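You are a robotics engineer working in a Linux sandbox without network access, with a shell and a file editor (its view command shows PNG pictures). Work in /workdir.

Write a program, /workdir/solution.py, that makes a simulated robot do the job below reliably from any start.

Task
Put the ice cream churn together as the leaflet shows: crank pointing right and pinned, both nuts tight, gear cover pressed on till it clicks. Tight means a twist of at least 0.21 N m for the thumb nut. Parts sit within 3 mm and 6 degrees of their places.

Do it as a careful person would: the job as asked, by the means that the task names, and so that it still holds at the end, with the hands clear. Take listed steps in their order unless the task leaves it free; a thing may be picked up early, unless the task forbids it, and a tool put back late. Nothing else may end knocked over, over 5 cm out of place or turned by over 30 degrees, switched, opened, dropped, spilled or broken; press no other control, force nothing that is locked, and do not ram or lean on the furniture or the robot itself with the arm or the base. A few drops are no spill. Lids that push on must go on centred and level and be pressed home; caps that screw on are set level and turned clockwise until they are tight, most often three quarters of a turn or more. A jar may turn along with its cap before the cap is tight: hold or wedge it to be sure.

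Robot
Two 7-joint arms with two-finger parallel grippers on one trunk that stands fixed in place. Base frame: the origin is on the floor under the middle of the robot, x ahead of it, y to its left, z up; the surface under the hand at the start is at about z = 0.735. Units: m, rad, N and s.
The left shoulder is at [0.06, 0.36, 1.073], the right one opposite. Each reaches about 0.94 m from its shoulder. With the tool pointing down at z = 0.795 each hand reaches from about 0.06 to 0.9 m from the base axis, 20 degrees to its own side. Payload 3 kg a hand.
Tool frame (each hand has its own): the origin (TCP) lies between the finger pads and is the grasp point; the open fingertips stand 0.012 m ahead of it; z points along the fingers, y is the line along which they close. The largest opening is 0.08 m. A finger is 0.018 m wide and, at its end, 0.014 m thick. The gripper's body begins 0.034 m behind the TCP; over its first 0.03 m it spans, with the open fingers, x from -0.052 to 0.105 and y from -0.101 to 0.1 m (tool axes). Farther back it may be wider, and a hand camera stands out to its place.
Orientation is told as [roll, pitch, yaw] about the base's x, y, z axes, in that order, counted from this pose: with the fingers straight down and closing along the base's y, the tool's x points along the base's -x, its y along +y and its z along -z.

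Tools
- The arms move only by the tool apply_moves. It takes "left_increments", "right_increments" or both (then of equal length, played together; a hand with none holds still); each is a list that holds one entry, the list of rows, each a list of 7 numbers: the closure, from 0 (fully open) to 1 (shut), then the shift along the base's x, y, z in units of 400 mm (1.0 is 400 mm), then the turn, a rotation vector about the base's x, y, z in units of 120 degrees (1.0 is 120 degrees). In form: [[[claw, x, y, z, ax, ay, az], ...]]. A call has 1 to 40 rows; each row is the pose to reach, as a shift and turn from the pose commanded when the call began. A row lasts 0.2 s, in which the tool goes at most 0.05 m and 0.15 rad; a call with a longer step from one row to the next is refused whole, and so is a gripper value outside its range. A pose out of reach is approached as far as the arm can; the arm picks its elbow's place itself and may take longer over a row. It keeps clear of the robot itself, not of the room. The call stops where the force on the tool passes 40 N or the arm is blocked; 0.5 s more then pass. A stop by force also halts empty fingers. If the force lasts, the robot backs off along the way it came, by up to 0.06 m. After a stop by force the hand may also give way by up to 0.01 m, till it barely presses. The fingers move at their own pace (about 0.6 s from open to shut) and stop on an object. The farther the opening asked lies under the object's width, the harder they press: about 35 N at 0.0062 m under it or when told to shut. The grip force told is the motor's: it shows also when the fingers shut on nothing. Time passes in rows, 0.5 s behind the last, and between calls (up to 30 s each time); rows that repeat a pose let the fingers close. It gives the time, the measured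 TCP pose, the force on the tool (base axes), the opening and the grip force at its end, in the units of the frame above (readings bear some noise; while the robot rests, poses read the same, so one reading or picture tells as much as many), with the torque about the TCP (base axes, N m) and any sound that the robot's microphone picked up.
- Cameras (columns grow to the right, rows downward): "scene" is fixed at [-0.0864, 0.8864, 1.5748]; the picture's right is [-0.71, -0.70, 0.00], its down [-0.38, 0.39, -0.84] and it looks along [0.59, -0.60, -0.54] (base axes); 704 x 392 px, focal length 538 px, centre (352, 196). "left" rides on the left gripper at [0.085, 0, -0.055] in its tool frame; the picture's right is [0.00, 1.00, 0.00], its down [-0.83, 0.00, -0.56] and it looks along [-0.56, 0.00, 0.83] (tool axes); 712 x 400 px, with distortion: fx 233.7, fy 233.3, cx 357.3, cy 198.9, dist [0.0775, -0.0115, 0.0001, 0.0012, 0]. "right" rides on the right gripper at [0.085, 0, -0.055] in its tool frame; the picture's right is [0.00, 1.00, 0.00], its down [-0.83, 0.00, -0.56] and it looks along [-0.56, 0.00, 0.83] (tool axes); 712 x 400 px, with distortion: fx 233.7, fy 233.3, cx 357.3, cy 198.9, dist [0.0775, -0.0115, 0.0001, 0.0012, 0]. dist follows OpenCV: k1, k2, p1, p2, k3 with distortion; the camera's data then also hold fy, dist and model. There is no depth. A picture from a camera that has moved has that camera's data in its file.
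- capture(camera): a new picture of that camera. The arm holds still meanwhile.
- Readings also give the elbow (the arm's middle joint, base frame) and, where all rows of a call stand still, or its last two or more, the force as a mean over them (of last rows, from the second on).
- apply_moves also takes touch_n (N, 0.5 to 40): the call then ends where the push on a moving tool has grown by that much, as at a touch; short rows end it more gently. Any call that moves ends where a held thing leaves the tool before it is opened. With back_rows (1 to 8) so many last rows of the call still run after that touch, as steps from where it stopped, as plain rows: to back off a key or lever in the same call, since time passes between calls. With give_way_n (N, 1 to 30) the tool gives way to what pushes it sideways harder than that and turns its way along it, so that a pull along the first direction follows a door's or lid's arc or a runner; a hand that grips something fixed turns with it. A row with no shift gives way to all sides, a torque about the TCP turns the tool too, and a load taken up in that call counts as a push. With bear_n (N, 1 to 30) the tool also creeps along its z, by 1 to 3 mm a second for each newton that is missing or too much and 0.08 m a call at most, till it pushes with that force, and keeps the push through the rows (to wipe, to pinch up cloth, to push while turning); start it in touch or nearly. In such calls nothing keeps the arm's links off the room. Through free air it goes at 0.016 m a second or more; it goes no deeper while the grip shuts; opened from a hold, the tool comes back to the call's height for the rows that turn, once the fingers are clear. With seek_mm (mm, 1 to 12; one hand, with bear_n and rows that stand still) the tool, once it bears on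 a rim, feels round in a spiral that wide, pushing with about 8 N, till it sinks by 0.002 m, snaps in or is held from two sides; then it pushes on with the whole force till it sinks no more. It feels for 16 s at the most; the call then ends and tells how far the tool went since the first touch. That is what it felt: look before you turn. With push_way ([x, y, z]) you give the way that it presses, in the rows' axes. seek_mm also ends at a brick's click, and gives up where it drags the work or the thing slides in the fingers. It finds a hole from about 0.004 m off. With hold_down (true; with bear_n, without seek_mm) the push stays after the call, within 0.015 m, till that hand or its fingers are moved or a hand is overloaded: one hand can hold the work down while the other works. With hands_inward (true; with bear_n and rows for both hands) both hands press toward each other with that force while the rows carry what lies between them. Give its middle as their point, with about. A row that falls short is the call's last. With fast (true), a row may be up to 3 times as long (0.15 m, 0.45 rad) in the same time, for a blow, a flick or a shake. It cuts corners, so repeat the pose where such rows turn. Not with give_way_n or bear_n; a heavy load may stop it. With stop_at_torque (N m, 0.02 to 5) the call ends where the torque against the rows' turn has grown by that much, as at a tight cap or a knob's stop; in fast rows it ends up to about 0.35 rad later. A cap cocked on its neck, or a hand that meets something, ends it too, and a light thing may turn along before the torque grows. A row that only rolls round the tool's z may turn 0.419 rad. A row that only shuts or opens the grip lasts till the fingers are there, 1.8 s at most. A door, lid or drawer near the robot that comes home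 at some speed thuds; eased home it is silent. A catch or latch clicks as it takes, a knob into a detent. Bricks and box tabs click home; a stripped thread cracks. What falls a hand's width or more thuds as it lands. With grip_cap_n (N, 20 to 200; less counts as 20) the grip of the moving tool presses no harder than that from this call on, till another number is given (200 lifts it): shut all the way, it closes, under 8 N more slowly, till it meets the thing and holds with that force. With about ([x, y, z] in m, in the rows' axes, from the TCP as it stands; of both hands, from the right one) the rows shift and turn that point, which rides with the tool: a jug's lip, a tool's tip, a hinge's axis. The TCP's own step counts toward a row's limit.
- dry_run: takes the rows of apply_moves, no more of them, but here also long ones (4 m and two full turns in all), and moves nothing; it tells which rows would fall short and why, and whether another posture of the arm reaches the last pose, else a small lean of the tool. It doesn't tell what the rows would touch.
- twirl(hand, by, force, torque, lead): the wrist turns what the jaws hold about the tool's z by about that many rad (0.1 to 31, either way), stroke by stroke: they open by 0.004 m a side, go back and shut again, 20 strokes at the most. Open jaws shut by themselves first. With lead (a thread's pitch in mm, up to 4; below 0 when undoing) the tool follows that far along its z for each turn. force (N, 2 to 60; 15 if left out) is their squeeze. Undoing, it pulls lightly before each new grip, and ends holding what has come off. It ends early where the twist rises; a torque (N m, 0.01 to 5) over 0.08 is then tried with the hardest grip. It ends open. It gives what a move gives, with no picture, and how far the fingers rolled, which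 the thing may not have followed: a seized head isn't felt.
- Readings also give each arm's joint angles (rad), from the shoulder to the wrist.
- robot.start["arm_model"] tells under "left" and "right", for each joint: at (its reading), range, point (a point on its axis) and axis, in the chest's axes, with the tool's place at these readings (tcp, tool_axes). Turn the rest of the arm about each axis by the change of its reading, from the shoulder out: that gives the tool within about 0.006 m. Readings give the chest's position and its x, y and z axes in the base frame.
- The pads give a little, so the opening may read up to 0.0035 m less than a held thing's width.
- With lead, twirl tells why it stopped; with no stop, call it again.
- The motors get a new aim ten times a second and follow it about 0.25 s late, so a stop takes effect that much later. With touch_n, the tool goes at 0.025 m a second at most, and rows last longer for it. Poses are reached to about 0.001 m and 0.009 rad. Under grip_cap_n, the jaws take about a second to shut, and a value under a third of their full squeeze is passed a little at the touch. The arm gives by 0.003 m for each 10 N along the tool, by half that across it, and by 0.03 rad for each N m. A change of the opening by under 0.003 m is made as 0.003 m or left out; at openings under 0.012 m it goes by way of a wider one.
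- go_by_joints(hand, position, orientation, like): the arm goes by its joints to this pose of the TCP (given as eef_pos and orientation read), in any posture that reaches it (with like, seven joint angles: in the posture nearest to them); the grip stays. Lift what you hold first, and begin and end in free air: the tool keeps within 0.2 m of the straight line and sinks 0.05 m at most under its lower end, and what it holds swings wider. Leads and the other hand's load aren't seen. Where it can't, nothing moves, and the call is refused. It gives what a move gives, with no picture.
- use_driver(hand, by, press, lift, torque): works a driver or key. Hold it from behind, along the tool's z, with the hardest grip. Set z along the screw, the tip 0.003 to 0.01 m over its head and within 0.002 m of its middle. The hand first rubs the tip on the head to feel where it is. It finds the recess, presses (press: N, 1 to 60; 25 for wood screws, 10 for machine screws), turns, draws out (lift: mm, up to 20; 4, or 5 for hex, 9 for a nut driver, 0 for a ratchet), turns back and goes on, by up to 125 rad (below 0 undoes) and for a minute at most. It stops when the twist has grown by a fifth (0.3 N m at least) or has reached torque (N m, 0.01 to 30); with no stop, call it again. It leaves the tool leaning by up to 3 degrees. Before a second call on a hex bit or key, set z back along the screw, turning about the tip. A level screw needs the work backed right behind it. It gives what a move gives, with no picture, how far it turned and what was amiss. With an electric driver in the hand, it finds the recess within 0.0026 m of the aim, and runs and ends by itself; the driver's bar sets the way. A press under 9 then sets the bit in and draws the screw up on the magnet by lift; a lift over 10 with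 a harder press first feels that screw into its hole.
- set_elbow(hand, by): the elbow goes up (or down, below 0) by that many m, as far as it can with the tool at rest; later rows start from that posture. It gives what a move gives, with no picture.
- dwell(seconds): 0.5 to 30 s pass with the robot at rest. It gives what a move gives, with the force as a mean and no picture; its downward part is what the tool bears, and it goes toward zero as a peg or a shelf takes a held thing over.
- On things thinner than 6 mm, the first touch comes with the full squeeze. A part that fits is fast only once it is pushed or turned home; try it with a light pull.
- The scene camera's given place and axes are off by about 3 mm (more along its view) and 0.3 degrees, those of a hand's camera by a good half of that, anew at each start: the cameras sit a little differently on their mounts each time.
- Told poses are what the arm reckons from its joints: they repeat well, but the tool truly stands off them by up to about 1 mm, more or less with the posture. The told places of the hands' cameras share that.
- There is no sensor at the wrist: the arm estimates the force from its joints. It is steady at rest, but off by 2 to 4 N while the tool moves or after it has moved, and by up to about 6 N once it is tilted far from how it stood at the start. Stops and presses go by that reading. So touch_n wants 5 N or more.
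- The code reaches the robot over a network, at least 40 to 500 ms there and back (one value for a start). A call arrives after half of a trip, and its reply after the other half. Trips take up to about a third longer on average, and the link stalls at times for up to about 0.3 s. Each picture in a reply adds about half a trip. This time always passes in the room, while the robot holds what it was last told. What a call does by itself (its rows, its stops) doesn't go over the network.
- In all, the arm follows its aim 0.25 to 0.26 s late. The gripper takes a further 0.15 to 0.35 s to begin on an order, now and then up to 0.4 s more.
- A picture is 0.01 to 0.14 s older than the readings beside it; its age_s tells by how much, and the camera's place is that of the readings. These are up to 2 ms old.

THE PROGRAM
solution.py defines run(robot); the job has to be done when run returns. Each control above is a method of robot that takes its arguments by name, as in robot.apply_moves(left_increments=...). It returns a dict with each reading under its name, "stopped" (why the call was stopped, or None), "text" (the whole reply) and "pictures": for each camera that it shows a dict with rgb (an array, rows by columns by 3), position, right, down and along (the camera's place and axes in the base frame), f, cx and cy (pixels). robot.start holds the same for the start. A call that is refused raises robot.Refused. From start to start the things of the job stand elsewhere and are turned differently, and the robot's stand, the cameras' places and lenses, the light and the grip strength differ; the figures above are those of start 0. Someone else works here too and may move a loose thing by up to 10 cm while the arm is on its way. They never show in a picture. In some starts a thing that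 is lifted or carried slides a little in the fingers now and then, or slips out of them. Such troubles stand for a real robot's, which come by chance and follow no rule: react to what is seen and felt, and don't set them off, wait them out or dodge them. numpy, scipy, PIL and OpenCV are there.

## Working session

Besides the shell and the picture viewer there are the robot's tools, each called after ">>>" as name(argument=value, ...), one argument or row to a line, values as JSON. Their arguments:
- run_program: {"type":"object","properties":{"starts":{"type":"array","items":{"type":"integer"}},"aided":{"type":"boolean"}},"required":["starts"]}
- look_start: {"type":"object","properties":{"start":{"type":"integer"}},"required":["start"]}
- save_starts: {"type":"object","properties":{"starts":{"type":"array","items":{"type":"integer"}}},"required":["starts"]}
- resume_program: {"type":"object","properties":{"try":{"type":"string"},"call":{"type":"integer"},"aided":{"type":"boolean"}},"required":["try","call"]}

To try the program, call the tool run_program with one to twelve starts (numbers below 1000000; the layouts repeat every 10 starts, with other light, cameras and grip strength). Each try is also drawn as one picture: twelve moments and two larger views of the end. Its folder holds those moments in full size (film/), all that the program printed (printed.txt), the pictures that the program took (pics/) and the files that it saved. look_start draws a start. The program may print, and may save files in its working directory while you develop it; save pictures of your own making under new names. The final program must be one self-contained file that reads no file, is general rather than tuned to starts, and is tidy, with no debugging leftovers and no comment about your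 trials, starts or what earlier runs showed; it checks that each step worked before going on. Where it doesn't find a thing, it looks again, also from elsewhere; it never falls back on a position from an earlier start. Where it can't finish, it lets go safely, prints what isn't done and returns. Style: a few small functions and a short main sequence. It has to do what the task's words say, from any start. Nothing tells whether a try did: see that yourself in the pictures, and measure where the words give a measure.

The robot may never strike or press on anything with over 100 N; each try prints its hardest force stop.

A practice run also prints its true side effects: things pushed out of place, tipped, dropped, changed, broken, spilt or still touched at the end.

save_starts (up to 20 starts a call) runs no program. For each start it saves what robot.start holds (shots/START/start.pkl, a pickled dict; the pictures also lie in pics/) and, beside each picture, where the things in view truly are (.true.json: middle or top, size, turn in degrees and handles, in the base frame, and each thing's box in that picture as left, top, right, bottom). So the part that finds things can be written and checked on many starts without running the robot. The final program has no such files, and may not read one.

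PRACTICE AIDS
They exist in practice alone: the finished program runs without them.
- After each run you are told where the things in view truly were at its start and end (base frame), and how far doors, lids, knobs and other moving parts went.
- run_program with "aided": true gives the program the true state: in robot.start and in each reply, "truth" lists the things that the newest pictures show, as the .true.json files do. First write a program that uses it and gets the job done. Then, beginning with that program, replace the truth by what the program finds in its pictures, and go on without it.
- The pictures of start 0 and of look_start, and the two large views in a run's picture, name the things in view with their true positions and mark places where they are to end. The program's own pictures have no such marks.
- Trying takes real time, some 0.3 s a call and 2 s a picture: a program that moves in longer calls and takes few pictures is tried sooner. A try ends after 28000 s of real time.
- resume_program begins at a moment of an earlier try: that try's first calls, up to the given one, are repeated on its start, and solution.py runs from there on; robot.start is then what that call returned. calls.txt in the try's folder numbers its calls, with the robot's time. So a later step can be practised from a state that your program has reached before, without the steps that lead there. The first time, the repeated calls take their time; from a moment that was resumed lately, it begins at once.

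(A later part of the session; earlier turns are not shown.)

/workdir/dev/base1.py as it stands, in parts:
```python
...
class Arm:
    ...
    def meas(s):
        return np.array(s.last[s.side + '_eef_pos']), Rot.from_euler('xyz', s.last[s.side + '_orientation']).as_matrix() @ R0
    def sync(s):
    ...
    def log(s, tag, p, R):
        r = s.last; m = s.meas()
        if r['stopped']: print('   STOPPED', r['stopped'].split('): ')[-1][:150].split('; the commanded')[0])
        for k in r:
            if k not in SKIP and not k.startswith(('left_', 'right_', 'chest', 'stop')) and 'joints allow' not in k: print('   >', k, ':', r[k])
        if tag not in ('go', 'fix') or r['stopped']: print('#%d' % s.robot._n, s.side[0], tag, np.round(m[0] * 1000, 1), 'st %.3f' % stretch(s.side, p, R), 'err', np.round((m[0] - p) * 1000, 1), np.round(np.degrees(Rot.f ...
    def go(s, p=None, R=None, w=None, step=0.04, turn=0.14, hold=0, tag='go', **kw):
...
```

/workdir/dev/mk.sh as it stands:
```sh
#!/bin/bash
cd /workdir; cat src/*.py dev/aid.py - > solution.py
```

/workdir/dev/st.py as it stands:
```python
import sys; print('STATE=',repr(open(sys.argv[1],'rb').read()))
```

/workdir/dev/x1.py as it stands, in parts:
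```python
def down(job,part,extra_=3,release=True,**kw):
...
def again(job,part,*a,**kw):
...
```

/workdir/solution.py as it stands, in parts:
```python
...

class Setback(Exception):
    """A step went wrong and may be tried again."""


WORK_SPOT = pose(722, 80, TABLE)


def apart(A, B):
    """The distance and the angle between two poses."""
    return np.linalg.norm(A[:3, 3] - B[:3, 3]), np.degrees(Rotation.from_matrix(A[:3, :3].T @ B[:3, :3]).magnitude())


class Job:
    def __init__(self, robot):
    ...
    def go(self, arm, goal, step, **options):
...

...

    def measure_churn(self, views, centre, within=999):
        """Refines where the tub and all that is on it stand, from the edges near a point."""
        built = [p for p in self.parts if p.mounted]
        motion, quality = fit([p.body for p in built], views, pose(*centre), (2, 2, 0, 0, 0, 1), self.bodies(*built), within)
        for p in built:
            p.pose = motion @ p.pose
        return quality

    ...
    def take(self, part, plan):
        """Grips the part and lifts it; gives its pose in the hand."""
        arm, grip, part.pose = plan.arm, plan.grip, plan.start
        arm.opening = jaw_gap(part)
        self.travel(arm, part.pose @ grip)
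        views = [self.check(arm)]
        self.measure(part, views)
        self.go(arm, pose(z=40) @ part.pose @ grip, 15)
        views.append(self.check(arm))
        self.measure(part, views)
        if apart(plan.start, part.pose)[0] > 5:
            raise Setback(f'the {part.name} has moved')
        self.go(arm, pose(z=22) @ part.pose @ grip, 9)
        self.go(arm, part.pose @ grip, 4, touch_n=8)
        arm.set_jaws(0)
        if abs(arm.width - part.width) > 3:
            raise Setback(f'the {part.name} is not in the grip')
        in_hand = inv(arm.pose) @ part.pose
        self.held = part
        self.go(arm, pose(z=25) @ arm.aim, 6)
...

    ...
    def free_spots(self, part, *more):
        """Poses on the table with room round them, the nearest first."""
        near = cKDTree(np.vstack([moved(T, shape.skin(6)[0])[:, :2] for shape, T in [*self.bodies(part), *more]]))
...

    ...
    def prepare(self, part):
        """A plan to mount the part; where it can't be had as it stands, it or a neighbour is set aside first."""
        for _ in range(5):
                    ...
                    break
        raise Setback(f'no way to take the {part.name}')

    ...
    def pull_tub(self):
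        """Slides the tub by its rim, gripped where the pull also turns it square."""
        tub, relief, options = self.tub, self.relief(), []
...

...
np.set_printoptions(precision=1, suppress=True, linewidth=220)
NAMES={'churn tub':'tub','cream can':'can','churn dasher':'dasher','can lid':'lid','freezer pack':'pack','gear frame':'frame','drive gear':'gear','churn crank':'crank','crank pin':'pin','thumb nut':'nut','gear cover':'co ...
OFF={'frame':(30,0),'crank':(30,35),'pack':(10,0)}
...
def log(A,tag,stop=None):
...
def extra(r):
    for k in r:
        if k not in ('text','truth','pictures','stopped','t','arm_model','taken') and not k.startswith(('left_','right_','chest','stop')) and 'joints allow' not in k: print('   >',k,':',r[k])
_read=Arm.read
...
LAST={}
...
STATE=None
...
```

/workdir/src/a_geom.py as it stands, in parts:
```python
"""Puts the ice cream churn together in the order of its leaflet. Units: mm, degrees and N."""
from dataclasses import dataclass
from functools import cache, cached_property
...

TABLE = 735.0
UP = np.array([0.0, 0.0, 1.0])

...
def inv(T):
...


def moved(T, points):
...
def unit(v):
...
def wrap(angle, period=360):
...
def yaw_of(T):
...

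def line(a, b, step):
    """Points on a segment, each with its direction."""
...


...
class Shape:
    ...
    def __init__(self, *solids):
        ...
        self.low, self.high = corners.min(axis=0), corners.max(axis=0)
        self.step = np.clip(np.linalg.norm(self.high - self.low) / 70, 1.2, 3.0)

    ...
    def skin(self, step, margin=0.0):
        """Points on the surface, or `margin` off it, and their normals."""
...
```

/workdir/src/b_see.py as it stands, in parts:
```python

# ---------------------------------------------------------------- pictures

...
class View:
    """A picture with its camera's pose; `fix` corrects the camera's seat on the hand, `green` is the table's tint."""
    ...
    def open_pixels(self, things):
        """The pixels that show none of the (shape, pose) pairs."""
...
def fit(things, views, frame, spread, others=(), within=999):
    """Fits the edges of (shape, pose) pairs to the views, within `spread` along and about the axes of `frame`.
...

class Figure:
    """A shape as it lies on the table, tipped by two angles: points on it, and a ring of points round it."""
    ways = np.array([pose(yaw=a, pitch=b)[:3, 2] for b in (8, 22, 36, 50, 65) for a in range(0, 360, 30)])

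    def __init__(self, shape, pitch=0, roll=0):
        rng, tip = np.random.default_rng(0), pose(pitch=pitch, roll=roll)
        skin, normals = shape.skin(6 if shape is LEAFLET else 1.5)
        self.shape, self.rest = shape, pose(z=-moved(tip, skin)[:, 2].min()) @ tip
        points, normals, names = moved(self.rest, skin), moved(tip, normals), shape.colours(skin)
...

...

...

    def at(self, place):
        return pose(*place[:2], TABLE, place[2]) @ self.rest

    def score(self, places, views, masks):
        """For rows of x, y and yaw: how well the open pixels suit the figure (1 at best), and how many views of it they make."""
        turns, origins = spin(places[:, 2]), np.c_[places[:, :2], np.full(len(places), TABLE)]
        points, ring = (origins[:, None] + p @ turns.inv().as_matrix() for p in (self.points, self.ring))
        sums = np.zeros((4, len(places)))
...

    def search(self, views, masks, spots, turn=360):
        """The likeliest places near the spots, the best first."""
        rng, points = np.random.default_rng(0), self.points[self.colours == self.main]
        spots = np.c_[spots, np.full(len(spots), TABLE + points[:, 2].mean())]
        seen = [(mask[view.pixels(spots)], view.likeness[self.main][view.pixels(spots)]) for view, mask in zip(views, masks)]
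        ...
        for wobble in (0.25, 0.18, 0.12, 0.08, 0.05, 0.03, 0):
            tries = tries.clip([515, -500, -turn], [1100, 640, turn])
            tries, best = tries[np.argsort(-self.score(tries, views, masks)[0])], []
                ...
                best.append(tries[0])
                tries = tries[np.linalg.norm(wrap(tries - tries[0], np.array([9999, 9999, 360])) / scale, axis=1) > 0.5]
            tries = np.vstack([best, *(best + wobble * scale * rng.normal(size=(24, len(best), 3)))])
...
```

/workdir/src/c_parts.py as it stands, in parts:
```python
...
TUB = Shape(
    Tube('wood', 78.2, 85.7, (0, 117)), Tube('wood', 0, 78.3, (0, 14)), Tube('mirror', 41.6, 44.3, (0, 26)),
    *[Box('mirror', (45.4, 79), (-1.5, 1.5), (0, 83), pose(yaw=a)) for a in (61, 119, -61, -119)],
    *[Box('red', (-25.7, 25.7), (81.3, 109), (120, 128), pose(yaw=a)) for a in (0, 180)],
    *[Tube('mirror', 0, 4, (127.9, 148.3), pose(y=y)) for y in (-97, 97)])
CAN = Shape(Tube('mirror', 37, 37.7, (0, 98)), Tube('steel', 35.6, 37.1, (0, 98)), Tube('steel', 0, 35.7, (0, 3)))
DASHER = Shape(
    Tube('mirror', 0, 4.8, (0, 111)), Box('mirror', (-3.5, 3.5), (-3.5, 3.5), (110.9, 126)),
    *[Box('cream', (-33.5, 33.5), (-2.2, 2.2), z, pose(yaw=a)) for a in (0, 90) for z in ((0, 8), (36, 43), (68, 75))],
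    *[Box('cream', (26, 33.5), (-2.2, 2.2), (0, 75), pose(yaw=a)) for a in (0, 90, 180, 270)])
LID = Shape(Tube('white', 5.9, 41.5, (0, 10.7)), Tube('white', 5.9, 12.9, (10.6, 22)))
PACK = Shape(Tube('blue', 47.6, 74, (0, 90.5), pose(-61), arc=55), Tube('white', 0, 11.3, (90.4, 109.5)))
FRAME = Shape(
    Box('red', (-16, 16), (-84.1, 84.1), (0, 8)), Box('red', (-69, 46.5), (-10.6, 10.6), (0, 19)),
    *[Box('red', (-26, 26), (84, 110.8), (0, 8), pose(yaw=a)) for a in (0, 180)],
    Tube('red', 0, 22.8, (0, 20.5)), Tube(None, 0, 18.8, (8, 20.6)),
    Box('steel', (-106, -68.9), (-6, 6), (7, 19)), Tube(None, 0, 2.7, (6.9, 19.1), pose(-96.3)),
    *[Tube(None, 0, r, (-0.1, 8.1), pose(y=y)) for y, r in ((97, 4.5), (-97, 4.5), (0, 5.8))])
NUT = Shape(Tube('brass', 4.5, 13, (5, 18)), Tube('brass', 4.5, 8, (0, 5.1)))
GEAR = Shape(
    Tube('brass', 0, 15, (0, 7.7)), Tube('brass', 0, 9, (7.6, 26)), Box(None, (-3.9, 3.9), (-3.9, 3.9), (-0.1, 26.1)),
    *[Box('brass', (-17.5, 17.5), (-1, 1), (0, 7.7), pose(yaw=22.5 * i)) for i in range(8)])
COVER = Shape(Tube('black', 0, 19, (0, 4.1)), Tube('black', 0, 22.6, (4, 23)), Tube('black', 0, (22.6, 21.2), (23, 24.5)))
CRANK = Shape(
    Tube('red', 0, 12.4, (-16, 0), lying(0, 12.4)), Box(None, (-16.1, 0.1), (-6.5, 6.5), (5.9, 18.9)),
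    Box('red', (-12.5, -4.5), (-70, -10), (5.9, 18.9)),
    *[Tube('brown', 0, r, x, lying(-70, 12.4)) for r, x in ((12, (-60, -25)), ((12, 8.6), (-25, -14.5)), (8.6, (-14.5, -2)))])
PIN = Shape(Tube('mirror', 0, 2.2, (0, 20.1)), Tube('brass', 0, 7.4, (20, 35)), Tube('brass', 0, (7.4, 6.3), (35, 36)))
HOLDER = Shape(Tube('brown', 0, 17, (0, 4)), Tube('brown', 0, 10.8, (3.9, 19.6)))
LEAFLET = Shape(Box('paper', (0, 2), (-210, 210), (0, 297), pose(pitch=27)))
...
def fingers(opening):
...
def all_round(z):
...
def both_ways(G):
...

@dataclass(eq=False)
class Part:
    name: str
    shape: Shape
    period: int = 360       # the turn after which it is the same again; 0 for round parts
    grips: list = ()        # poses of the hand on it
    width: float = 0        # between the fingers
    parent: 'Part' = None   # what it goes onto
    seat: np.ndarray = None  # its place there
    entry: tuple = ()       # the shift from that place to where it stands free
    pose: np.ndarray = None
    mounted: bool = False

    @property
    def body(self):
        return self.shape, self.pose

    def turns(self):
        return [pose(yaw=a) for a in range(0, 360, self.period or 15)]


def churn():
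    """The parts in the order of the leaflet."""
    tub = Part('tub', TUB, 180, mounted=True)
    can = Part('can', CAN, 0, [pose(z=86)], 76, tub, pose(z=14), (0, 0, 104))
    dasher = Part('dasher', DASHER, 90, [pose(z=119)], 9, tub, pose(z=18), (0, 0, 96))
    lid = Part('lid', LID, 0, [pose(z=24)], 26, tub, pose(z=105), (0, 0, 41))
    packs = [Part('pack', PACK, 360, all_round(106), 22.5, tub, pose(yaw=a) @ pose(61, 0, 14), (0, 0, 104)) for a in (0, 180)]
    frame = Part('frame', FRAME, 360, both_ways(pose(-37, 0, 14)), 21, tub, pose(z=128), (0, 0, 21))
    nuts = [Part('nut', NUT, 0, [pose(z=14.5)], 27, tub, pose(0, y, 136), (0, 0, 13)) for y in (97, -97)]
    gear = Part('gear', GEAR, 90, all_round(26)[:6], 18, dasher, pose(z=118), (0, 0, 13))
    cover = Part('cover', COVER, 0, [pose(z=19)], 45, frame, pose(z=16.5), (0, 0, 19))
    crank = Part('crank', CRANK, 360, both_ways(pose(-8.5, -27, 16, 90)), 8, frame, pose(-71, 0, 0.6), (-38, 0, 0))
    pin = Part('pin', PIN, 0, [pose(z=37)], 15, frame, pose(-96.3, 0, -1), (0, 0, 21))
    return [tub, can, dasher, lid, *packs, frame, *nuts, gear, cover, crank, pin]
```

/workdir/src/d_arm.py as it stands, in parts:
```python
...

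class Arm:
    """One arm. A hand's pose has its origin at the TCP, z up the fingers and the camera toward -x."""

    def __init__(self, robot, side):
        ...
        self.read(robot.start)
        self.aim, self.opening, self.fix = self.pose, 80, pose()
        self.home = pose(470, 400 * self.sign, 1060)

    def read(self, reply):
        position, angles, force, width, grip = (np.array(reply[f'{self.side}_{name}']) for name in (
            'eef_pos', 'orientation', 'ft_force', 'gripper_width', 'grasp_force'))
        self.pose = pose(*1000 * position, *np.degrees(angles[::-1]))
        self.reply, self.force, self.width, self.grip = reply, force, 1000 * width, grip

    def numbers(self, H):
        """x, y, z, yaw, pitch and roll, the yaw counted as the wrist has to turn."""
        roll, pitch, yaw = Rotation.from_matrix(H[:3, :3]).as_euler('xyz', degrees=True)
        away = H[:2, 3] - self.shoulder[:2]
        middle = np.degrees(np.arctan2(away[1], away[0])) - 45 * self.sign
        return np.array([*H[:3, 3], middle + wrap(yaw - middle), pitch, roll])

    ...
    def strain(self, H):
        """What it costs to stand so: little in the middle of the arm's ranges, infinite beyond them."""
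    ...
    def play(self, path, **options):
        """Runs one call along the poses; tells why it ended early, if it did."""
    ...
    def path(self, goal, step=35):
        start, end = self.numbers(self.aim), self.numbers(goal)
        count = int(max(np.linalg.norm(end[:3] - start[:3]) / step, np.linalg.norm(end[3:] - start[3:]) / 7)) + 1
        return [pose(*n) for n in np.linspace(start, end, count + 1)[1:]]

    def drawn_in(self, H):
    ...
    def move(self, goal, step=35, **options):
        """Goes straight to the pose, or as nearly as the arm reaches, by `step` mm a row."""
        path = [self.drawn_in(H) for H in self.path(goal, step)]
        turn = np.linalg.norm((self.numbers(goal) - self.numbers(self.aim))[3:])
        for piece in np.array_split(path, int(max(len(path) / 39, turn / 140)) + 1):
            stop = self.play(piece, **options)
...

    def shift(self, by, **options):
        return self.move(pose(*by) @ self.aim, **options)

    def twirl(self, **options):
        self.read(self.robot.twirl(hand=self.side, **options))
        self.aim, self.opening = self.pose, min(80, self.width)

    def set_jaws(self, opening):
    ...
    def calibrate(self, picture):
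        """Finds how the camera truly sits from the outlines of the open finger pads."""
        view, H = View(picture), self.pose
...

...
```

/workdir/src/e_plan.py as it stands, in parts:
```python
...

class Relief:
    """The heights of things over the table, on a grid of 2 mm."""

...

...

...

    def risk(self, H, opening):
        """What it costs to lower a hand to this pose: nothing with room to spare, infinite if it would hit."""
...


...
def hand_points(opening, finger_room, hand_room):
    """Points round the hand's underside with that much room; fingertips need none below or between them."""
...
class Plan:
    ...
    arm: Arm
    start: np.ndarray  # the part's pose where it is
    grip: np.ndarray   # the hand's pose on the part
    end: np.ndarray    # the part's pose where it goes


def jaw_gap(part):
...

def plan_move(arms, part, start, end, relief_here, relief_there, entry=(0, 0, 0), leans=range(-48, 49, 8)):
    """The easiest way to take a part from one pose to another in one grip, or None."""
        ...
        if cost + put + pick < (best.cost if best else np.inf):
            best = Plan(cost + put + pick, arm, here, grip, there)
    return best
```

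View /tmp/m.png

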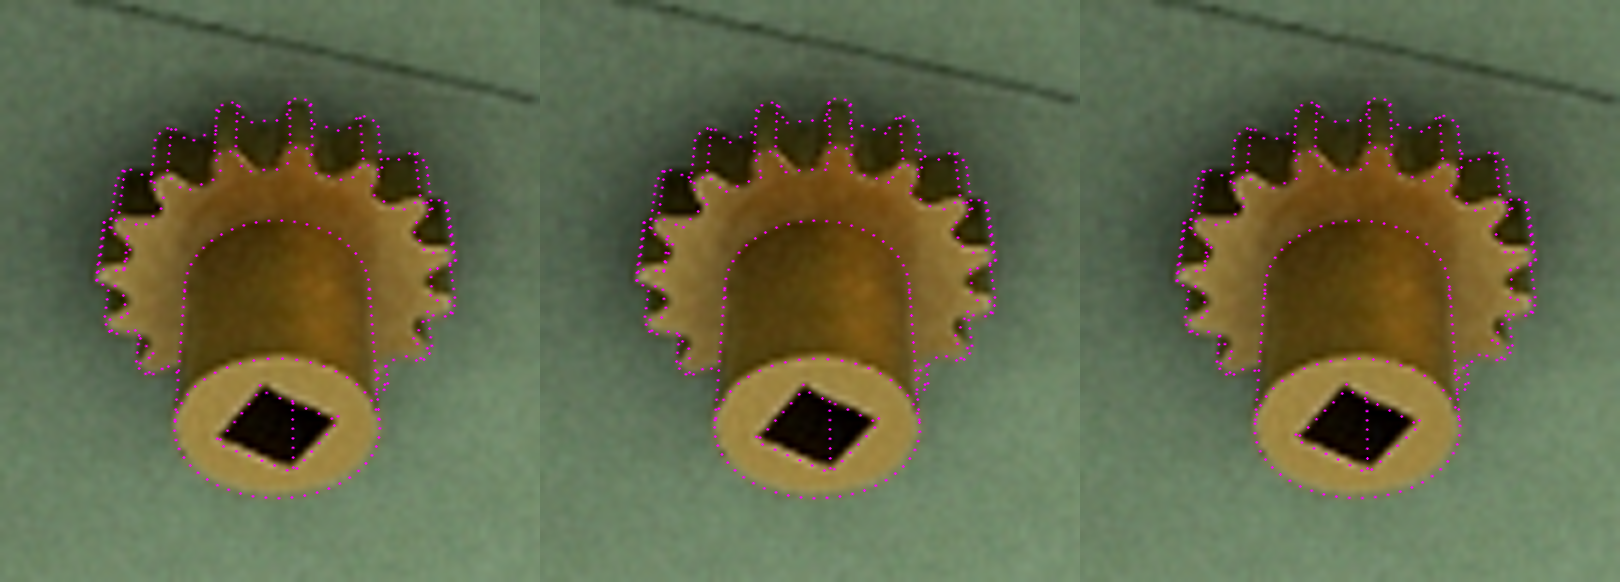

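```bash
cd /workdir; python3 - <<'EOF'
s=open('src/c_parts.py').read()
s=s.replace("pose(yaw=22.5 * i))","pose(yaw=22.5 * i + 3))")
s=s[:s.index('@dataclass(eq=False)')]
s+='''@dataclass(eq=False)
class Part:
    name: str
    shape: Shape
    period: int = 360        # the turn after which it is the same again; 0 for round parts
    grips: list = ()         # poses of the hand on it
    width: float = 0         # between the fingers
    parent: 'Part' = None    # what it goes onto
    seat: np.ndarray = None  # where it comes to rest there
    entry: tuple = ()        # the shift from that place to where it stands free
    tips: list = ()          # the other ways in which it can lie, as pitch and roll
    base: object = None      # the part or the arm that carries it
    local: np.ndarray = None  # its pose there, or in the room
    figure: Figure = None    # how it lies on the table
    lost: bool = True

    @property
    def pose(self):
        return self.base.pose @ self.local if self.base else self.local

    @pose.setter
    def pose(self, T):
        self.local = inv(self.base.pose) @ T if self.base else T

    @property
    def body(self):
        return self.shape, self.pose

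    @property
    def mounted(self):
        return isinstance(self.base, Part)

    def hand_to(self, base):
        T, self.base = self.pose, base
        self.pose = T

    def turns(self):
        return [pose(yaw=a) for a in range(0, 360, self.period or 15)]


def churn():
    """The parts in the order of the leaflet."""
    over, side = (180, 0), (90, 0)
    tub = Part('tub', TUB, 180)
    can = Part('can', CAN, 0, [pose(z=86)], 76, tub, pose(z=14), (0, 0, 104), [side, over])
    dasher = Part('dasher', DASHER, 90, [pose(z=119)], 9, can, pose(z=4), (0, 0, 96), [(45, 90)])
    lid = Part('lid', LID, 0, [pose(z=24)], 26, can, pose(z=91), (0, 0, 41), [over])
    packs = [Part('pack', PACK, 360, all_round(106), 22.5, tub, pose(yaw=a) @ pose(61, 0, 14), (0, 0, 104), [side, (-90, 0)])
             for a in (0, 180)]
    frame = Part('frame', FRAME, 360, both_ways(pose(-37, 0, 14)), 21, tub, pose(z=128), (0, 0, 21), [over])
    nuts = [Part('nut', NUT, 0, [pose(z=17)], 27, frame, pose(0, y, 15.5), (0, 0, 6), [side, over]) for y in (97, -97)]
    gear = Part('gear', GEAR, 90, all_round(26)[:6], 18, frame, pose(z=8), (0, 0, 13), [(115, 0), over])
    cover = Part('cover', COVER, 0, [pose(z=19)], 45, frame, pose(z=18), (0, 0, 17), [side, over])
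    crank = Part('crank', CRANK, 360, both_ways(pose(-8.5, -27, 16, 90)), 8.5, frame, pose(-70, 0, 0.6), (-39, 0, 0), [over])
    pin = Part('pin', PIN, 0, [pose(z=37)], 14, frame, pose(-96.3, 0, -0.5), (0, 0, 21), [side, over])
    return [tub, can, dasher, lid, *packs, frame, *nuts, gear, cover, crank, pin]
'''
open('src/c_parts.py','w').write(s)

s=open('src/b_see.py').read()
s=s.replace("def __init__(self, shape, pitch=0, roll=0):","def __init__(self, shape, period, pitch, roll):")
s=s.replace("self.shape, self.rest = shape, pose(z=-moved(tip, skin)[:, 2].min()) @ tip","self.period, self.rest = period if pitch % 180 == 0 else 360, pose(z=-moved(tip, skin)[:, 2].min()) @ tip")
s=s.replace('''    def at(self, place):
        return pose(*place[:2], TABLE, place[2]) @ self.rest
''','''    def at(self, place):
        return pose(*place[:2], TABLE, place[2]) @ self.rest

    def place(self, T):
        T = T @ inv(self.rest)
        return np.array([*T[:2, 3], yaw_of(T)])
''')
s=s.replace("def search(self, views, masks, spots, turn=360):","def search(self, views, masks, turn):").replace("The likeliest places near the spots, the best first.","The likeliest places on the table with a yaw within `turn`, the best first.")
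s=s.replace("spots = np.c_[spots, np.full(len(spots), TABLE + points[:, 2].mean())]","spots = np.mgrid[NEAR:FAR:4, RIGHT:LEFT:4, 0:1].reshape(3, -1).T + (TABLE + points[:, 2].mean()) * UP")
s=s.replace("tries.clip([515, -500, -turn], [1100, 640, turn])","tries.clip([NEAR, RIGHT, -turn], [FAR, LEFT, turn])").replace("np.array([9999, 9999, 360])","np.array([1e4, 1e4, self.period or 1])")
s=s.replace("class Figure:","@cache\nclass Figure:")
open('src/b_see.py','w').write(s)
s=open('src/a_geom.py').read()
s=s.replace("TABLE = 735.0\n","TABLE, NEAR, FAR, RIGHT, LEFT = 735.0, 515, 1100, -500, 640  # the table's height, and the part of it that is searched\n")
open('src/a_geom.py','w').write(s)

s=open('src/d_arm.py').read()
s=s.replace('''        position, angles, force, width, grip = (np.array(reply[f'{self.side}_{name}']) for name in (
            'eef_pos', 'orientation', 'ft_force', 'gripper_width', 'grasp_force'))
        self.pose = pose(*1000 * position, *np.degrees(angles[::-1]))
        self.reply, self.force, self.width, self.grip = reply, force, 1000 * width, grip

    def numbers(self, H):
        """x, y, z, yaw, pitch and roll, the yaw counted as the wrist has to turn."""
        roll, pitch, yaw = Rotation.from_matrix(H[:3, :3]).as_euler('xyz', degrees=True)
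        away = H[:2, 3] - self.shoulder[:2]
        middle = np.degrees(np.arctan2(away[1], away[0])) - 45 * self.sign
        return''','''        position, angles, width, joints = (np.array(reply[f'{self.side}_{name}']) for name in (
            'eef_pos', 'orientation', 'gripper_width', 'joint angles'))
        self.pose = pose(*1000 * position, *np.degrees(angles[::-1]))
        self.reply, self.width, self.wrist = reply, 1000 * width, np.degrees(joints[6])

    def numbers(self, H, wrist=-45):
        """x, y, z, yaw, pitch and roll; the yaw is counted so that the last joint stands within half a turn of `wrist`."""
        roll, pitch, yaw = Rotation.from_matrix(H[:3, :3]).as_euler('xyz', degrees=True)
        away = H[:2, 3] - self.shoulder[:2]
        middle = np.degrees(np.arctan2(away[1], away[0])) + wrist * self.sign
        return''')
s=s.replace('''        start, end = self.numbers(self.aim), self.numbers(goal)
''','''        start = self.numbers(self.aim, self.wrist)
        end = self.numbers(goal, self.wrist if apart(self.aim, goal)[1] < 10 else -45)
''')
s=s.replace('''        turn = np.linalg.norm((self.numbers(goal) - self.numbers(self.aim))[3:])
''','''        turn = sum(apart(A, B)[1] for A, B in zip(path, path[1:]))
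''')
s=s.replace('''    def shift(self, by, **options):
        return self.move(pose(*by) @ self.aim, **options)

    def twirl(self, **options):
        self.read(self.robot.twirl(hand=self.side, **options))
        self.aim, self.opening = self.pose, min(80, self.width)
''','''    def go(self, goal, step, **options):
        stop = self.move(goal, step, **options)
        if stop:
            raise Setback(stop)

    def bear(self, way, force, **options):
        return self.play([self.pose] * 8, bear_n=force, push_way=list(way), **options)

    def twirl(self, **options):
        self.read(self.robot.twirl(hand=self.side, **options))
        self.aim, self.opening = self.pose, min(80, self.width)
        return self.reply['stopped'] or ''
''')
s=s.replace('''class Arm:''','''class Setback(Exception):
    """A step went wrong and may be tried again."""


class Arm:''')
s=s.replace("self.aim, self.opening, self.fix = self.pose, 80, pose()\n        self.home = pose(470, 400 * self.sign, 1060)","self.aim, self.opening, self.home = self.pose, 80, pose(470, 400 * self.sign, 1060)\n        self.calibrate(robot.start['pictures'][side])")
s=s.replace("from the outlines of the open finger pads.","from the outlines of the open finger pads, and how it shows the table.")
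open('src/d_arm.py','w').write(s)
s=open('src/a_geom.py').read()
s=s.replace('''def line(a, b, step):''','''def apart(A, B):
    """The distance and the angle between two poses."""
    return np.linalg.norm(A[:3, 3] - B[:3, 3]), np.degrees(Rotation.from_matrix(A[:3, :3].T @ B[:3, :3]).magnitude())


def line(a, b, step):''')
open('src/a_geom.py','w').write(s)
s=open('src/e_plan.py').read()
s=s.replace('''    start: np.ndarray  # the part's pose where it is
    grip: np.ndarray   # the hand's pose on the part
    end: np.ndarray    # the part's pose where it goes
''','''    grip: np.ndarray  # the hand's pose on the part
    end: np.ndarray   # the part's pose where it goes
''')
s=s.replace("best = Plan(cost + put + pick, arm, here, grip, there)","turn = inv(start) @ here\n            best = Plan(cost + put + pick, arm, turn @ grip, there @ inv(turn))")
open('src/e_plan.py','w').write(s)
EOF
cat > src/f_bench.py <<'EOF'


# ---------------------------------------------------------------- what stands where

class Bench:
    def __init__(self):
        self.parts, self.leaflet, self.holder = churn(), Part('leaflet', LEAFLET), Part('holder', HOLDER, 0)
        self.tub = self.parts[0]

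    def bodies(self, *but):
        known = [p for p in [*self.parts, self.holder] if not (self.tub if p.mounted else p).lost]
        return [p.body for p in known if p not in but]

    def relief(self, *but, more=()):
        return Relief([*self.bodies(*but), *more, *[self.leaflet.body] * (not self.leaflet.lost)])

    def built(self):
        return [self.tub] + [p for p in self.parts if p.mounted]

    def loose(self):
        return [p for p in self.parts if not p.base and not p.lost]

    def find(self, part, views, tipped):
        """Searches the table for a lost part, standing or, if `tipped`, also lying in any other way."""
        others, best = self.bodies(), 0
        masks = [view.open_pixels(others) for view in views]
        for tip in [(0, 0), *part.tips * tipped]:
            figure = Figure(part.shape, part.period, *tip)
            places = figure.search(views, masks, {TUB: 100, LEAFLET: 45}.get(part.shape, 360))
            for place in places[figure.score(places, views, masks)[0] > 0.22]:
                T, wide = figure.at(place), 1.5 + figure.radius / 25
                motion, quality = fit([(part.shape, T)], views, pose(*T[:3, 3]), (wide, wide, 0, 0, 0, 4), others)
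                score = figure.score(figure.place(motion @ T)[None], views, masks)[0][0]
                if quality > 0.4 and score > 0.25 and quality + score - 0.05 * any(tip) > best:
                    best = quality + score - 0.05 * any(tip)
                    part.pose, part.figure, part.lost = motion @ T, figure, False

    def find_lost(self, views, tipped):
        for part in sorted(self.parts, key=lambda p: -p.shape.size) + [self.leaflet]:
            if part.lost:
                self.find(part, views, tipped)
        if self.holder.lost and not self.parts[-1].lost:
            self.holder.pose, self.holder.lost = self.parts[-1].pose, False

    def check(self, view):
        """Marks the loose parts as lost that the view shows to be gone from their places; tells whether any are."""
        loose = self.loose()
        for part in loose:
            things = self.built() if part is self.tub else [part]
            others = self.bodies(*things)
            score, shown = part.figure.score(part.figure.place(part.pose)[None], [view], [view.open_pixels(others)])
            if shown > 0.4 and score < 0.15:
                part.lost = fit([p.body for p in things], [view], part.pose, (1, 1, 0, 0, 0, 0), others)[1] < 0.35
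        return any(part.lost for part in loose)

    def measure(self, part, views, spread):
        """Refines a part's pose, within a spread along and about the room's axes; tells how well its edges fit."""
        motion, quality = fit([part.body], views, pose(*part.pose[:3, 3]), spread, self.bodies(part))
        part.pose = motion @ part.pose
        return quality

    def measure_bore(self, gear, view):
        """Turns the gear by whole teeth till its square bore lies as the view shows."""
        top = gear.pose @ pose(z=26)
        gear.pose = max((gear.pose @ pose(yaw=22.5 * i) for i in (0, 1, -1, 2)),
                        key=lambda T: fit([(GEAR, T)], [view], top, (0.3, 0.3, 0, 0, 0, 1), within=7)[1])

    def measure_churn(self, view, centre, within):
        """Refines where the tub and all that is on it stand, from the edges near a point."""
        built = self.built()
        motion, quality = fit([p.body for p in built], [view], pose(*centre), (2, 2, 0, 0, 0, 1), self.bodies(*built), within)
        self.tub.pose = motion @ self.tub.pose
        return quality

    def measure_held(self, part, view):
        """Follows a held part that has slid or swung between the fingers."""
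        hand, others = part.base.pose, self.bodies(part)
        still, slid = (fit([part.body], [view], hand, spread, others)
                       for spread in ((0.1, 0.1, 0, 0, 0, 0.2), (1, 0.3, 2.5, 0.7, 3, 0.7)))
        motion, quality = slid if slid[1] > still[1] + 0.08 else still
        part.pose = motion @ part.pose
        return quality

    def free_spots(self, part, *more):
        """Poses on the table with room round them, the nearest first."""
        near = cKDTree(np.vstack([moved(T, shape.skin(6)[0])[:, :2] for shape, T in [*self.bodies(part), *more]]))
        spots = [pose(x, y, TABLE) for x in range(575, 800, 25) for y in range(-350, 526, 25)]
        rooms = [near.query(moved(T, part.shape.skin(6)[0])[:, :2])[0].min() for T in spots]
        costs = [apart(T, part.pose)[0] - 6 * min(room, 80) for T, room in zip(spots, rooms)]
        return [spots[i] for i in np.argsort(costs) if rooms[i] > 25]
EOF
python3 - <<'EOF'
s=open('/workdir/src/a_geom.py').read()
s=s.replace("        self.step = np.clip(np.linalg.norm(self.high - self.low) / 70, 1.2, 3.0)","        self.size = np.linalg.norm(self.high - self.low)\n        self.step = np.clip(self.size / 70, 1.2, 3.0)")
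open('/workdir/src/a_geom.py','w').write(s)
EOF
cat > src/g_job.py <<'EOF'


# ---------------------------------------------------------------- the job

WORK_SPOT = pose(722, 80, TABLE)  # where both arms reach all over the tub
LOOKOUTS = [[pose(600, 400, 1000), pose(790, 280, 1000), pose(600, -60, 1000), pose(790, -200, 1000)],
            [pose(700, 520, 1000, -40), pose(780, 100, 1020, 40), pose(560, 200, 1000), pose(700, -380, 1000, 40),
             pose(780, -10, 1020, -40), pose(560, -220, 1000)]]
MISSES = [(0, 0, 0), (0, 0, 0), (1, 0, 1), (-1, 0, -1), (0, 1, -1), (0, -1, 1), (2, 0, 2), (-2, 0, -2)]
THREAD, NUT_TRAVEL, NUT_TORQUE = 1.25, 7.5, 0.35
COVER_TRAVEL = 1.6


class Job:
    def __init__(self, robot):
        self.arms, self.bench = [Arm(robot, 'left'), Arm(robot, 'right')], Bench()
        self.taken_from = None

    # -------- moving and looking

    def travel(self, arm, goal):
        """Sends the other arm home, then goes over the goal."""
        for other in self.arms:
            if other is not arm and apart(other.aim, other.home)[0] > 5:
                self.cruise(other, other.home)
        self.cruise(arm, goal)

    def cruise(self, arm, goal):
        """Rises, with its load, clear of all that stands, and goes over the goal."""
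        parts = [p for p in self.bench.parts if p.local is not None]
        points = np.vstack([hand_points(80, 0, 4)] + [moved(p.local, p.shape.skin(6)[0]) for p in parts if p.base is arm])
        depth = -min((points @ H[2, :3]).min() for H in [arm.aim, *arm.path(goal)])
        tops = [moved(p.pose, p.shape.skin(6)[0])[:, 2].max() for p in parts if p.base is not arm]
        height = max(tops + [TABLE + 150]) + 14 + depth
        if arm.aim[2, 3] < height:
            arm.go(pose(z=height - arm.aim[2, 3]) @ arm.aim, 25)
        arm.go(pose(z=max(0, height - goal[2, 3])) @ goal, 35)

    def look(self, arm):
        """A picture that shows nothing to have moved."""
        view = arm.look()
        if self.bench.check(view):
            raise Setback('something has been moved')
        return view

    def survey(self):
        """Looks over the table, and again from elsewhere, till no part is lost."""
        views, tipped = [], self.bench.tub.local is not None
        for lookouts in LOOKOUTS:
            if not any(part.lost for part in self.bench.parts):
                return
            for H in lookouts:
                arm = self.arms[int(H[1, 3] < 50)]
                arm.opening = 80
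                self.travel(arm, H)
                views.append(arm.look())
                self.bench.check(views[-1])
            self.bench.find_lost(views, tipped)
            tipped = True

    # -------- taking and putting

    def approach(self, arm, part, grip):
        """Brings the open fingers round the part, measuring it on the way."""
        planned, H = part.pose, part.pose @ grip
        self.travel(arm, arm.drawn_in(pose(*H[:2, 3], TABLE + 200, yaw_of(H))))
        views = [self.look(arm)]
        self.bench.measure(part, views, (2, 2, 0, 0, 0, 2 * bool(part.figure.period)))
        self.cruise(arm, part.pose @ grip)
        arm.go(pose(z=40) @ part.pose @ grip, 15)
        views.append(self.look(arm))
        part.lost = self.bench.measure(part, views, (1, 1, 0, 0, 0, 2 * bool(part.figure.period))) < 0.35
        if part.shape is GEAR:
            self.bench.measure_bore(part, views[-1])
        if part.lost or np.any(np.array(apart(planned, part.pose)) > (6, 10)):
            raise Setback(f'the {part.name} is not where it was')
        arm.go(pose(z=22) @ part.pose @ grip, 9)
        arm.go(part.pose @ grip, 4, touch_n=8)

    def take(self, part, plan):
        arm = plan.arm
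        arm.opening = jaw_gap(part)
        self.approach(arm, part, plan.grip)
        arm.set_jaws(0)
        if abs(arm.width - part.width) > 3:
            part.lost = True
            raise Setback(f'the {part.name} is not in the grip')
        self.bench.measure(part, [arm.look()], (0.7, 0.7, 0, 0, 0, 1))
        self.taken_from = part.pose
        part.hand_to(arm)
        arm.go(pose(z=25) @ arm.aim, 6)

    def hover(self, part, place):
        """Brings the held part to a pose; gives a picture from there, which tells how it now lies in the hand."""
        arm = part.base
        arm.go(place @ inv(part.local), 15)
        view = arm.look()
        if abs(arm.width - part.width) > 3:
            raise Setback(f'the {part.name} has slipped')
        self.bench.measure_held(part, view)
        return view

    def let_go(self, part, base):
        arm = part.base
        part.hand_to(base)
        arm.set_jaws(min(80, arm.width + 6))
        arm.go(pose(z=30) @ arm.aim, 8)

    def put_down(self, part, place):
        arm = part.base
        self.travel(arm, place @ inv(part.local))
        self.hover(part, pose(z=25) @ place)
        arm.move(pose(z=-4) @ place @ inv(part.local), 2, touch_n=6)
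        self.let_go(part, None)
        if place[2, 2] > 0.9:
            part.figure = Figure(part.shape, part.period, 0, 0)
        part.pose = part.figure.at(part.figure.place(part.pose))
        self.look(arm)

    def set_aside(self, part, spots):
        """Moves a part to the first of the spots that it can be taken to; tells whether there was one."""
        here, there = self.bench.relief(), self.bench.relief(part)
        plan = next(filter(None, (plan_move(self.arms, part, part.pose, T, here, there) for T in islice(spots, 8))), None)
        if plan:
            self.take(part, plan)
            self.put_down(part, plan.end)
        return bool(plan)

    def plan_mount(self, part, start):
        here, there = self.bench.relief(part, more=[(part.shape, start)]), self.bench.relief(part)
        leans = [0] if part.shape is NUT else LEANS
        return plan_move(self.arms, part, start, part.parent.pose @ part.seat, here, there, part.entry, leans)

    def prepare(self, part):
        """A plan to mount the part; where it can't be had as it stands, it or a neighbour is set aside first."""
        bench = self.bench
        for _ in range(4):
            plan = self.plan_mount(part, part.pose)
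            if plan:
                return plan
            if not self.set_aside(part, (T for T in bench.free_spots(part)[:60] if self.plan_mount(part, T))):
                neighbours = sorted(set(bench.loose()) - {part, bench.tub}, key=lambda p: apart(p.pose, part.pose)[0])
                if not any(self.set_aside(other, bench.free_spots(other)) for other in neighbours[:3]):
                    break
        raise Setback(f'no way to take the {part.name}')

    # -------- the steps

    def fetch(self, tub):
        """Slides the tub to where it is worked on, after clearing its way."""
        for _ in range(4):
            if apart(tub.pose, WORK_SPOT)[0] < 12:
                return
            way = [pose(*p, yaw_of(tub.pose)) for p in np.linspace(tub.pose[:3, 3], WORK_SPOT[:3, 3], 5)]
            for part in self.bench.loose()[1:]:
                points = moved(part.pose, part.shape.skin(6)[0])[:, :2]
                if min(np.linalg.norm(points - T[:2, 3], axis=1).min() for T in way[1:]) < 116:
                    self.set_aside(part, self.bench.free_spots(part, *[(TUB, T) for T in way]))
            self.pull(tub)
        raise Setback('the tub does not come')

    def pull(self, tub):
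        """Slides the tub by its rim, gripped where the pull also turns it square."""
        relief, options = self.bench.relief(), []
        shift, turn = WORK_SPOT[:2, 3] - tub.pose[:2, 3], np.radians(-yaw_of(tub.pose))
        for arm, angle, flip in product(self.arms, range(0, 360, 5), (90, -90)):
            grip = pose(yaw=angle) @ pose(82, 0, 108, flip)
            lever = (tub.pose @ grip)[:2, 3] - tub.pose[:2, 3]
            miss = abs(lever[0] * shift[1] - lever[1] * shift[0] - 60 ** 2 * turn) - 0.2 * lever @ shift
            cost = arm.strain(tub.pose @ grip) + arm.strain(WORK_SPOT @ grip)
            options.append((miss / 200 + cost + relief.risk(tub.pose @ grip, 30), arm, grip))
        _, arm, grip = min(options, key=lambda option: option[0])
        arm.opening = 30
        self.approach(arm, tub, grip)
        tub.lost = True
        arm.set_jaws(0)
        arm.go(WORK_SPOT @ grip, 6)
        arm.set_jaws(30)
        arm.go(pose(z=70) @ arm.aim, 12)
        self.survey()

    def mount(self, part):
        plan = self.prepare(part)
        turn = inv(part.parent.pose @ part.seat) @ plan.end
        self.take(part, plan)
        self.insert(part, turn)
        if part.shape is NUT:
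            self.tighten(part)
        else:
            if part.shape is COVER:
                self.press(part)
            self.let_go(part, part.parent)
            self.inspect(plan.arm, part)

    def insert(self, part, turn):
        """Pushes the held part gently to its seat; where it catches, it feels its way, or looks and aims anew."""
        arm, depth, out = part.base, np.linalg.norm(part.entry), unit(np.array(part.entry))

        def seat(off=0.0):
            return part.parent.pose @ part.seat @ pose(*off * out)

        def seated():
            return (inv(seat()) @ part.pose)[:3, 3] @ out < 2.5

        self.travel(arm, seat(depth) @ turn @ inv(part.local))
        for x, y, yaw in MISSES:
            view = self.hover(part, pose(z=22) @ seat(depth) @ turn)
            self.bench.tub.lost = self.bench.measure_churn(view, seat()[:3, 3], 15 + part.shape.size) < 0.3
            if self.bench.tub.lost:
                raise Setback('the churn is not where it was')
            miss = pose(0, 1.3 * x, 1.3 * y) if out[0] else pose(1.3 * x, 1.3 * y, 0, 220 * yaw / part.shape.size)
            grip = miss @ turn @ inv(part.local)
            arm.go(seat(depth + 3) @ grip, 4)
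            arm.move(seat(-4) @ grip, 1 + depth / 70, touch_n=6)
            if not seated():
                arm.bear(-seat()[:3, :3] @ out, 8, give_way_n=1.5)
            if abs(arm.width - part.width) > 3:
                raise Setback(f'the {part.name} has slipped')
            if seated():
                return
            arm.go(seat(depth + 3) @ grip, 3)
        raise Setback(f'the {part.name} does not go in')

    def inspect(self, arm, part):
        """Makes sure by a picture that the part sits where it was put."""
        view, put = arm.look(), part.pose
        quality = self.bench.measure(part, [view], (0.5, 0.5, 0, 0, 0, 0.3))

    def press(self, cover):
        arm = cover.base
        for force in (20, 30, 30):
            arm.bear(-UP, force)
            if 'heard' in arm.reply:
                return
        if (inv(cover.parent.pose @ cover.seat) @ cover.pose)[2, 3] > 0.6 - COVER_TRAVEL:
            raise Setback('the cover does not click')

    def tighten(self, nut):
        """Runs the nut down its stud till the twist has risen and a picture shows it down."""
        arm, grip = nut.base, inv(nut.local)[2, 3]
        nut.hand_to(nut.parent)
        stud = nut.local[:2, 3] = nut.seat[:2, 3]
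        for _ in range(7):
            stop = arm.twirl(by=31, lead=THREAD, torque=NUT_TORQUE)
            height = max(nut.seat[2, 3] - NUT_TRAVEL, nut.local[2, 3] - THREAD * 31 / 2 / np.pi)
            nut.local = pose(*stud, height)
            arm.go(pose(z=30) @ arm.aim, 8)
            H = max((nut.pose @ T @ pose(z=grip) for T in nut.turns()), key=lambda H: -arm.strain(H))
            arm.go(pose(z=30) @ H, 8)
            view = arm.look()
            self.bench.measure_churn(view, nut.pose[:3, 3], 60)
            if self.bench.measure(nut, [view], (0.2, 0.2, 3, 0, 0, 0)) < 0.3:
                break
            if 'twist' in stop and nut.local[2, 3] < nut.seat[2, 3] - NUT_TRAVEL + 2:
                return
            arm.go(pose(*nut.pose[:3, 3] + grip * UP, yaw_of(H)), 4, touch_n=8)
        nut.hand_to(None)
        nut.lost = True
        raise Setback('the nut does not go down')

    # -------- setbacks

    def recover(self):
        """Empties the hands: what is still held goes back to where it was taken, what has slipped is lost."""
        for part in self.bench.parts:
            arm = part.base
            if arm in self.arms and abs(arm.width - part.width) <= 3:
                with suppress(Setback):
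                    self.put_down(part, self.taken_from)
            if part.base in self.arms:
                part.hand_to(None)
                part.lost = True
        for arm in self.arms:
            if arm.opening == 0:
                arm.set_jaws(min(80, arm.width + 10))

    def achieve(self, step, part):
        """Tries a step till it is done; tells whether it is."""
        for _ in range(7):
            try:
                self.survey()
                if part.lost or self.bench.tub.lost:
                    raise Setback(f'the {part.name if part.lost else "tub"} is nowhere to be seen')
                step(part)
                return True
            except Setback as setback:
                print(f'{part.name}: {setback}')
                self.recover()
        return False

    def park(self):
        for arm in self.arms:
            with suppress(Setback):
                self.cruise(arm, arm.home)


def run(robot):
    job = Job(robot)
    parts = job.bench.parts
    for i, part in enumerate(parts):
        if not job.achieve(job.mount if i else job.fetch, part):
            print('Not done:', ', '.join(p.name for p in parts[i:]))
            break
    job.park()
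EOF
sed -i 's/^from dataclasses import dataclass/from contextlib import suppress\nfrom dataclasses import dataclass/' src/a_geom.py
python3 - <<'EOF'
s=open('/workdir/src/e_plan.py').read()
s=s.replace("leans=range(-48, 49, 8)","leans=LEANS").replace("class Relief:","LEANS = range(-48, 49, 8)\n\n\nclass Relief:")
open('/workdir/src/e_plan.py','w').write(s)
EOF
cat > dev/aid.py <<'EOF'


# ---- dev logging (never in the final file)
import pickle, time, traceback
np.set_printoptions(precision=1, suppress=True, linewidth=220)
NAMES={'churn tub':'tub','cream can':'can','churn dasher':'dasher','can lid':'lid','freezer pack':'pack','gear frame':'frame','drive gear':'gear','churn crank':'crank','crank pin':'pin','thumb nut':'nut','gear cover':'cover'}
LOG=open('log.txt','w',buffering=1); LAST={}; G={}
def L(*a): print('#%d'%(G['robot']._n-1+BASE),*a,file=LOG)
BASE=0
def nums(T): return np.r_[T[:3,3],Rotation.from_matrix(T[:3,:3]).as_euler('xyz',degrees=True)[::-1]]
def f(v): return '('+' '.join('%.1f'%x for x in v)+')'
def vs(part):
    ts=[t for t in LAST.get('truth',[]) if NAMES.get(t['name'])==part.name]
    if not ts: return ''
    c=moved(part.pose,(part.shape.low+part.shape.high)/2); t=min(ts,key=lambda t:np.linalg.norm(np.array(t['centre'])*1000-c))
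    return 'true-est %s yaw %.0f tilt %s/%.0f'%(f(np.array(t['centre'])*1000-c),wrap(t['yaw']+90-yaw_of(part.pose),part.period) if part.period else 0,t['tilt'],np.degrees(np.arccos(min(1,part.pose[2,2]))))
def hook(cls,name,after=None,before=None):
    old=getattr(cls,name)
    def new(s,*a,**k):
        b=before(s,*a,**k) if before else None
        r=old(s,*a,**k)
        if after: after(s,r,b,*a,**k)
        return r
    setattr(cls,name,new)
def _read(s,r,b,reply):
    G['robot']=s.robot
    x={k:reply[k] for k in reply if k not in ('text','truth','pictures','stopped','t','arm_model','taken') and not k.startswith(('left_','right_','chest','stop')) and 'joints allow' not in k}
    if x or reply.get('stopped'): L('   ',s.side[0],f(nums(s.pose)),'F',f(reply[s.side+'_ft_force']),'w%.1f'%s.width,(reply.get('stopped') or '').split('): ')[-1][:45],x or '')
hook(Arm,'read',_read)
def look(s):
    r=s.robot.capture(camera=s.side); LAST.clear(); LAST.update(r); s.read(r) if s.side+'_eef_pos' in r else 0
    v=View(r['pictures'][s.side], s.fix, s.green, [(fingers(round(s.width) - 2), s.pose @ pose(z=-1))])
    G.setdefault('views',[]).append((G['robot']._n-1+BASE,s.side,s.pose,s.fix,s.green,s.width,r.get('truth'),[(p.name,p.pose if p.local is not None else None,p.lost,type(p.base).__name__) for p in G['job'].bench.parts]))
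    return v
Arm.look=look
pre=lambda s,p,*a,**k: p.pose if p.local is not None else None
hook(Bench,'find',lambda s,r,b,p,*a:L('find',p.name,'LOST' if p.lost else f(nums(p.pose))) if p.lost or b is not None else 0,pre)
hook(Bench,'measure',lambda s,r,b,p,v,sp:L('  meas',p.name,'q%.2f'%r,'d',f(nums(inv(b)@p.pose)[:4]),vs(p)),pre)
hook(Bench,'measure_held',lambda s,r,b,p,v:L('  held',p.name,'q%.2f'%r,'d',f(nums(inv(p.base.pose)@p.pose@inv(b)@p.base.pose)),vs(p)),pre)
hook(Bench,'measure_churn',lambda s,r,b,*a:L('  churn q%.2f'%r,'d',f(nums(inv(b)@s.tub.pose)[:4])),lambda s,*a:s.tub.pose)
hook(Bench,'check',lambda s,r,b,v:L('CHECK lost',[p.name for p in s.parts if p.lost]) if r else 0)
hook(Job,'take',lambda s,r,b,p,plan:L('  took w%.1f'%plan.arm.width),lambda s,p,plan:L('take',p.name,plan.arm.side,f(nums(p.pose@plan.grip)),'cost %.1f'%plan.cost))
hook(Job,'put_down',None,lambda s,p,T:L('PUT DOWN',p.name,f(nums(T))))
hook(Job,'insert',lambda s,r,b,p,t:L('  in',p.name,f(nums(inv(p.parent.pose@p.seat@t)@p.pose))))
hook(Arm,'bear',lambda s,r,b,w,n,**k:L('  BEAR',n,'moved',f(s.pose[:3,3]-b[:3,3])),lambda s,*a,**k:s.pose)
hook(Job,'recover',None,lambda s:L('RECOVER',traceback.format_exc().strip().split('\n')[-1][:150]))
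def save(job,step,part):
    G['job']=job; B=job.bench; things=B.parts+[B.leaflet,B.holder]; n=G['robot']._n-1+BASE
    tip=lambda p:next((t for t in [(0,0),*p.tips] if p.figure is Figure(p.shape,p.period,*t)),None) if p.figure else None
    pickle.dump((n,B.parts.index(part),[(p.local,p.mounted,p.lost,tip(p)) for p in things],[(a.fix,a.aim,a.opening,a.green) for a in job.arms]),open(f'state_{n}.pkl','wb'))
    L('=====',part.name,'t=%.0f'%job.arms[0].reply['t'],'cpu %.0f'%time.process_time()); pickle.dump(G.get('views'),open('views.pkl','wb'))
hook(Job,'achieve',None,save)
hook(Job,'park',lambda s,r,b:pickle.dump(G.get('views'),open('views.pkl','wb')))
def restore(robot,STATE):
    global BASE
    cal=Arm.calibrate; Arm.calibrate=lambda s,p:0
    class Q: start=dict(robot.start,pictures={'left':0,'right':0}); _n=1
    job=Job(Q); Arm.calibrate=cal; B=job.bench
    BASE,i,ps,ar=pickle.loads(STATE); G['job']=job; G['robot']=robot; BASE+=1-robot._n
    for p,(T,m,lost,tip) in zip(B.parts+[B.leaflet,B.holder],ps): p.local,p.base,p.lost,p.figure=T,p.parent if m else None,lost,tip and Figure(p.shape,p.period,*tip)
    for a,(fx,aim,o,g) in zip(job.arms,ar): a.robot,a.fix,a.aim,a.opening,a.green=robot,fx,aim,o,g
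    return job,i
def go_on(robot,STATE,last=99):
    job,i=restore(robot,STATE)
    for k,part in list(enumerate(job.bench.parts))[i:last]:
        if not job.achieve(job.mount if k else job.fetch,part): print('Not done',part.name); break
    job.park()
EOF
cat > dev/res.sh <<'EOF'
#!/bin/bash
# res.sh STATEFILE < run code
cd /workdir; (python3 dev/st.py $1; cat -) | dev/mk.sh
EOF
bash dev/mk.sh </dev/null; python3 -c "
exec(open('solution.py').read().replace(\"open('log.txt'\",\"open('/tmp/log.txt'\"))"; grep -n "captur" runs/019_start4/calls.txt | head -2
```

```text
3:3 9.7 s capture
10:10 22.4 s capture
```

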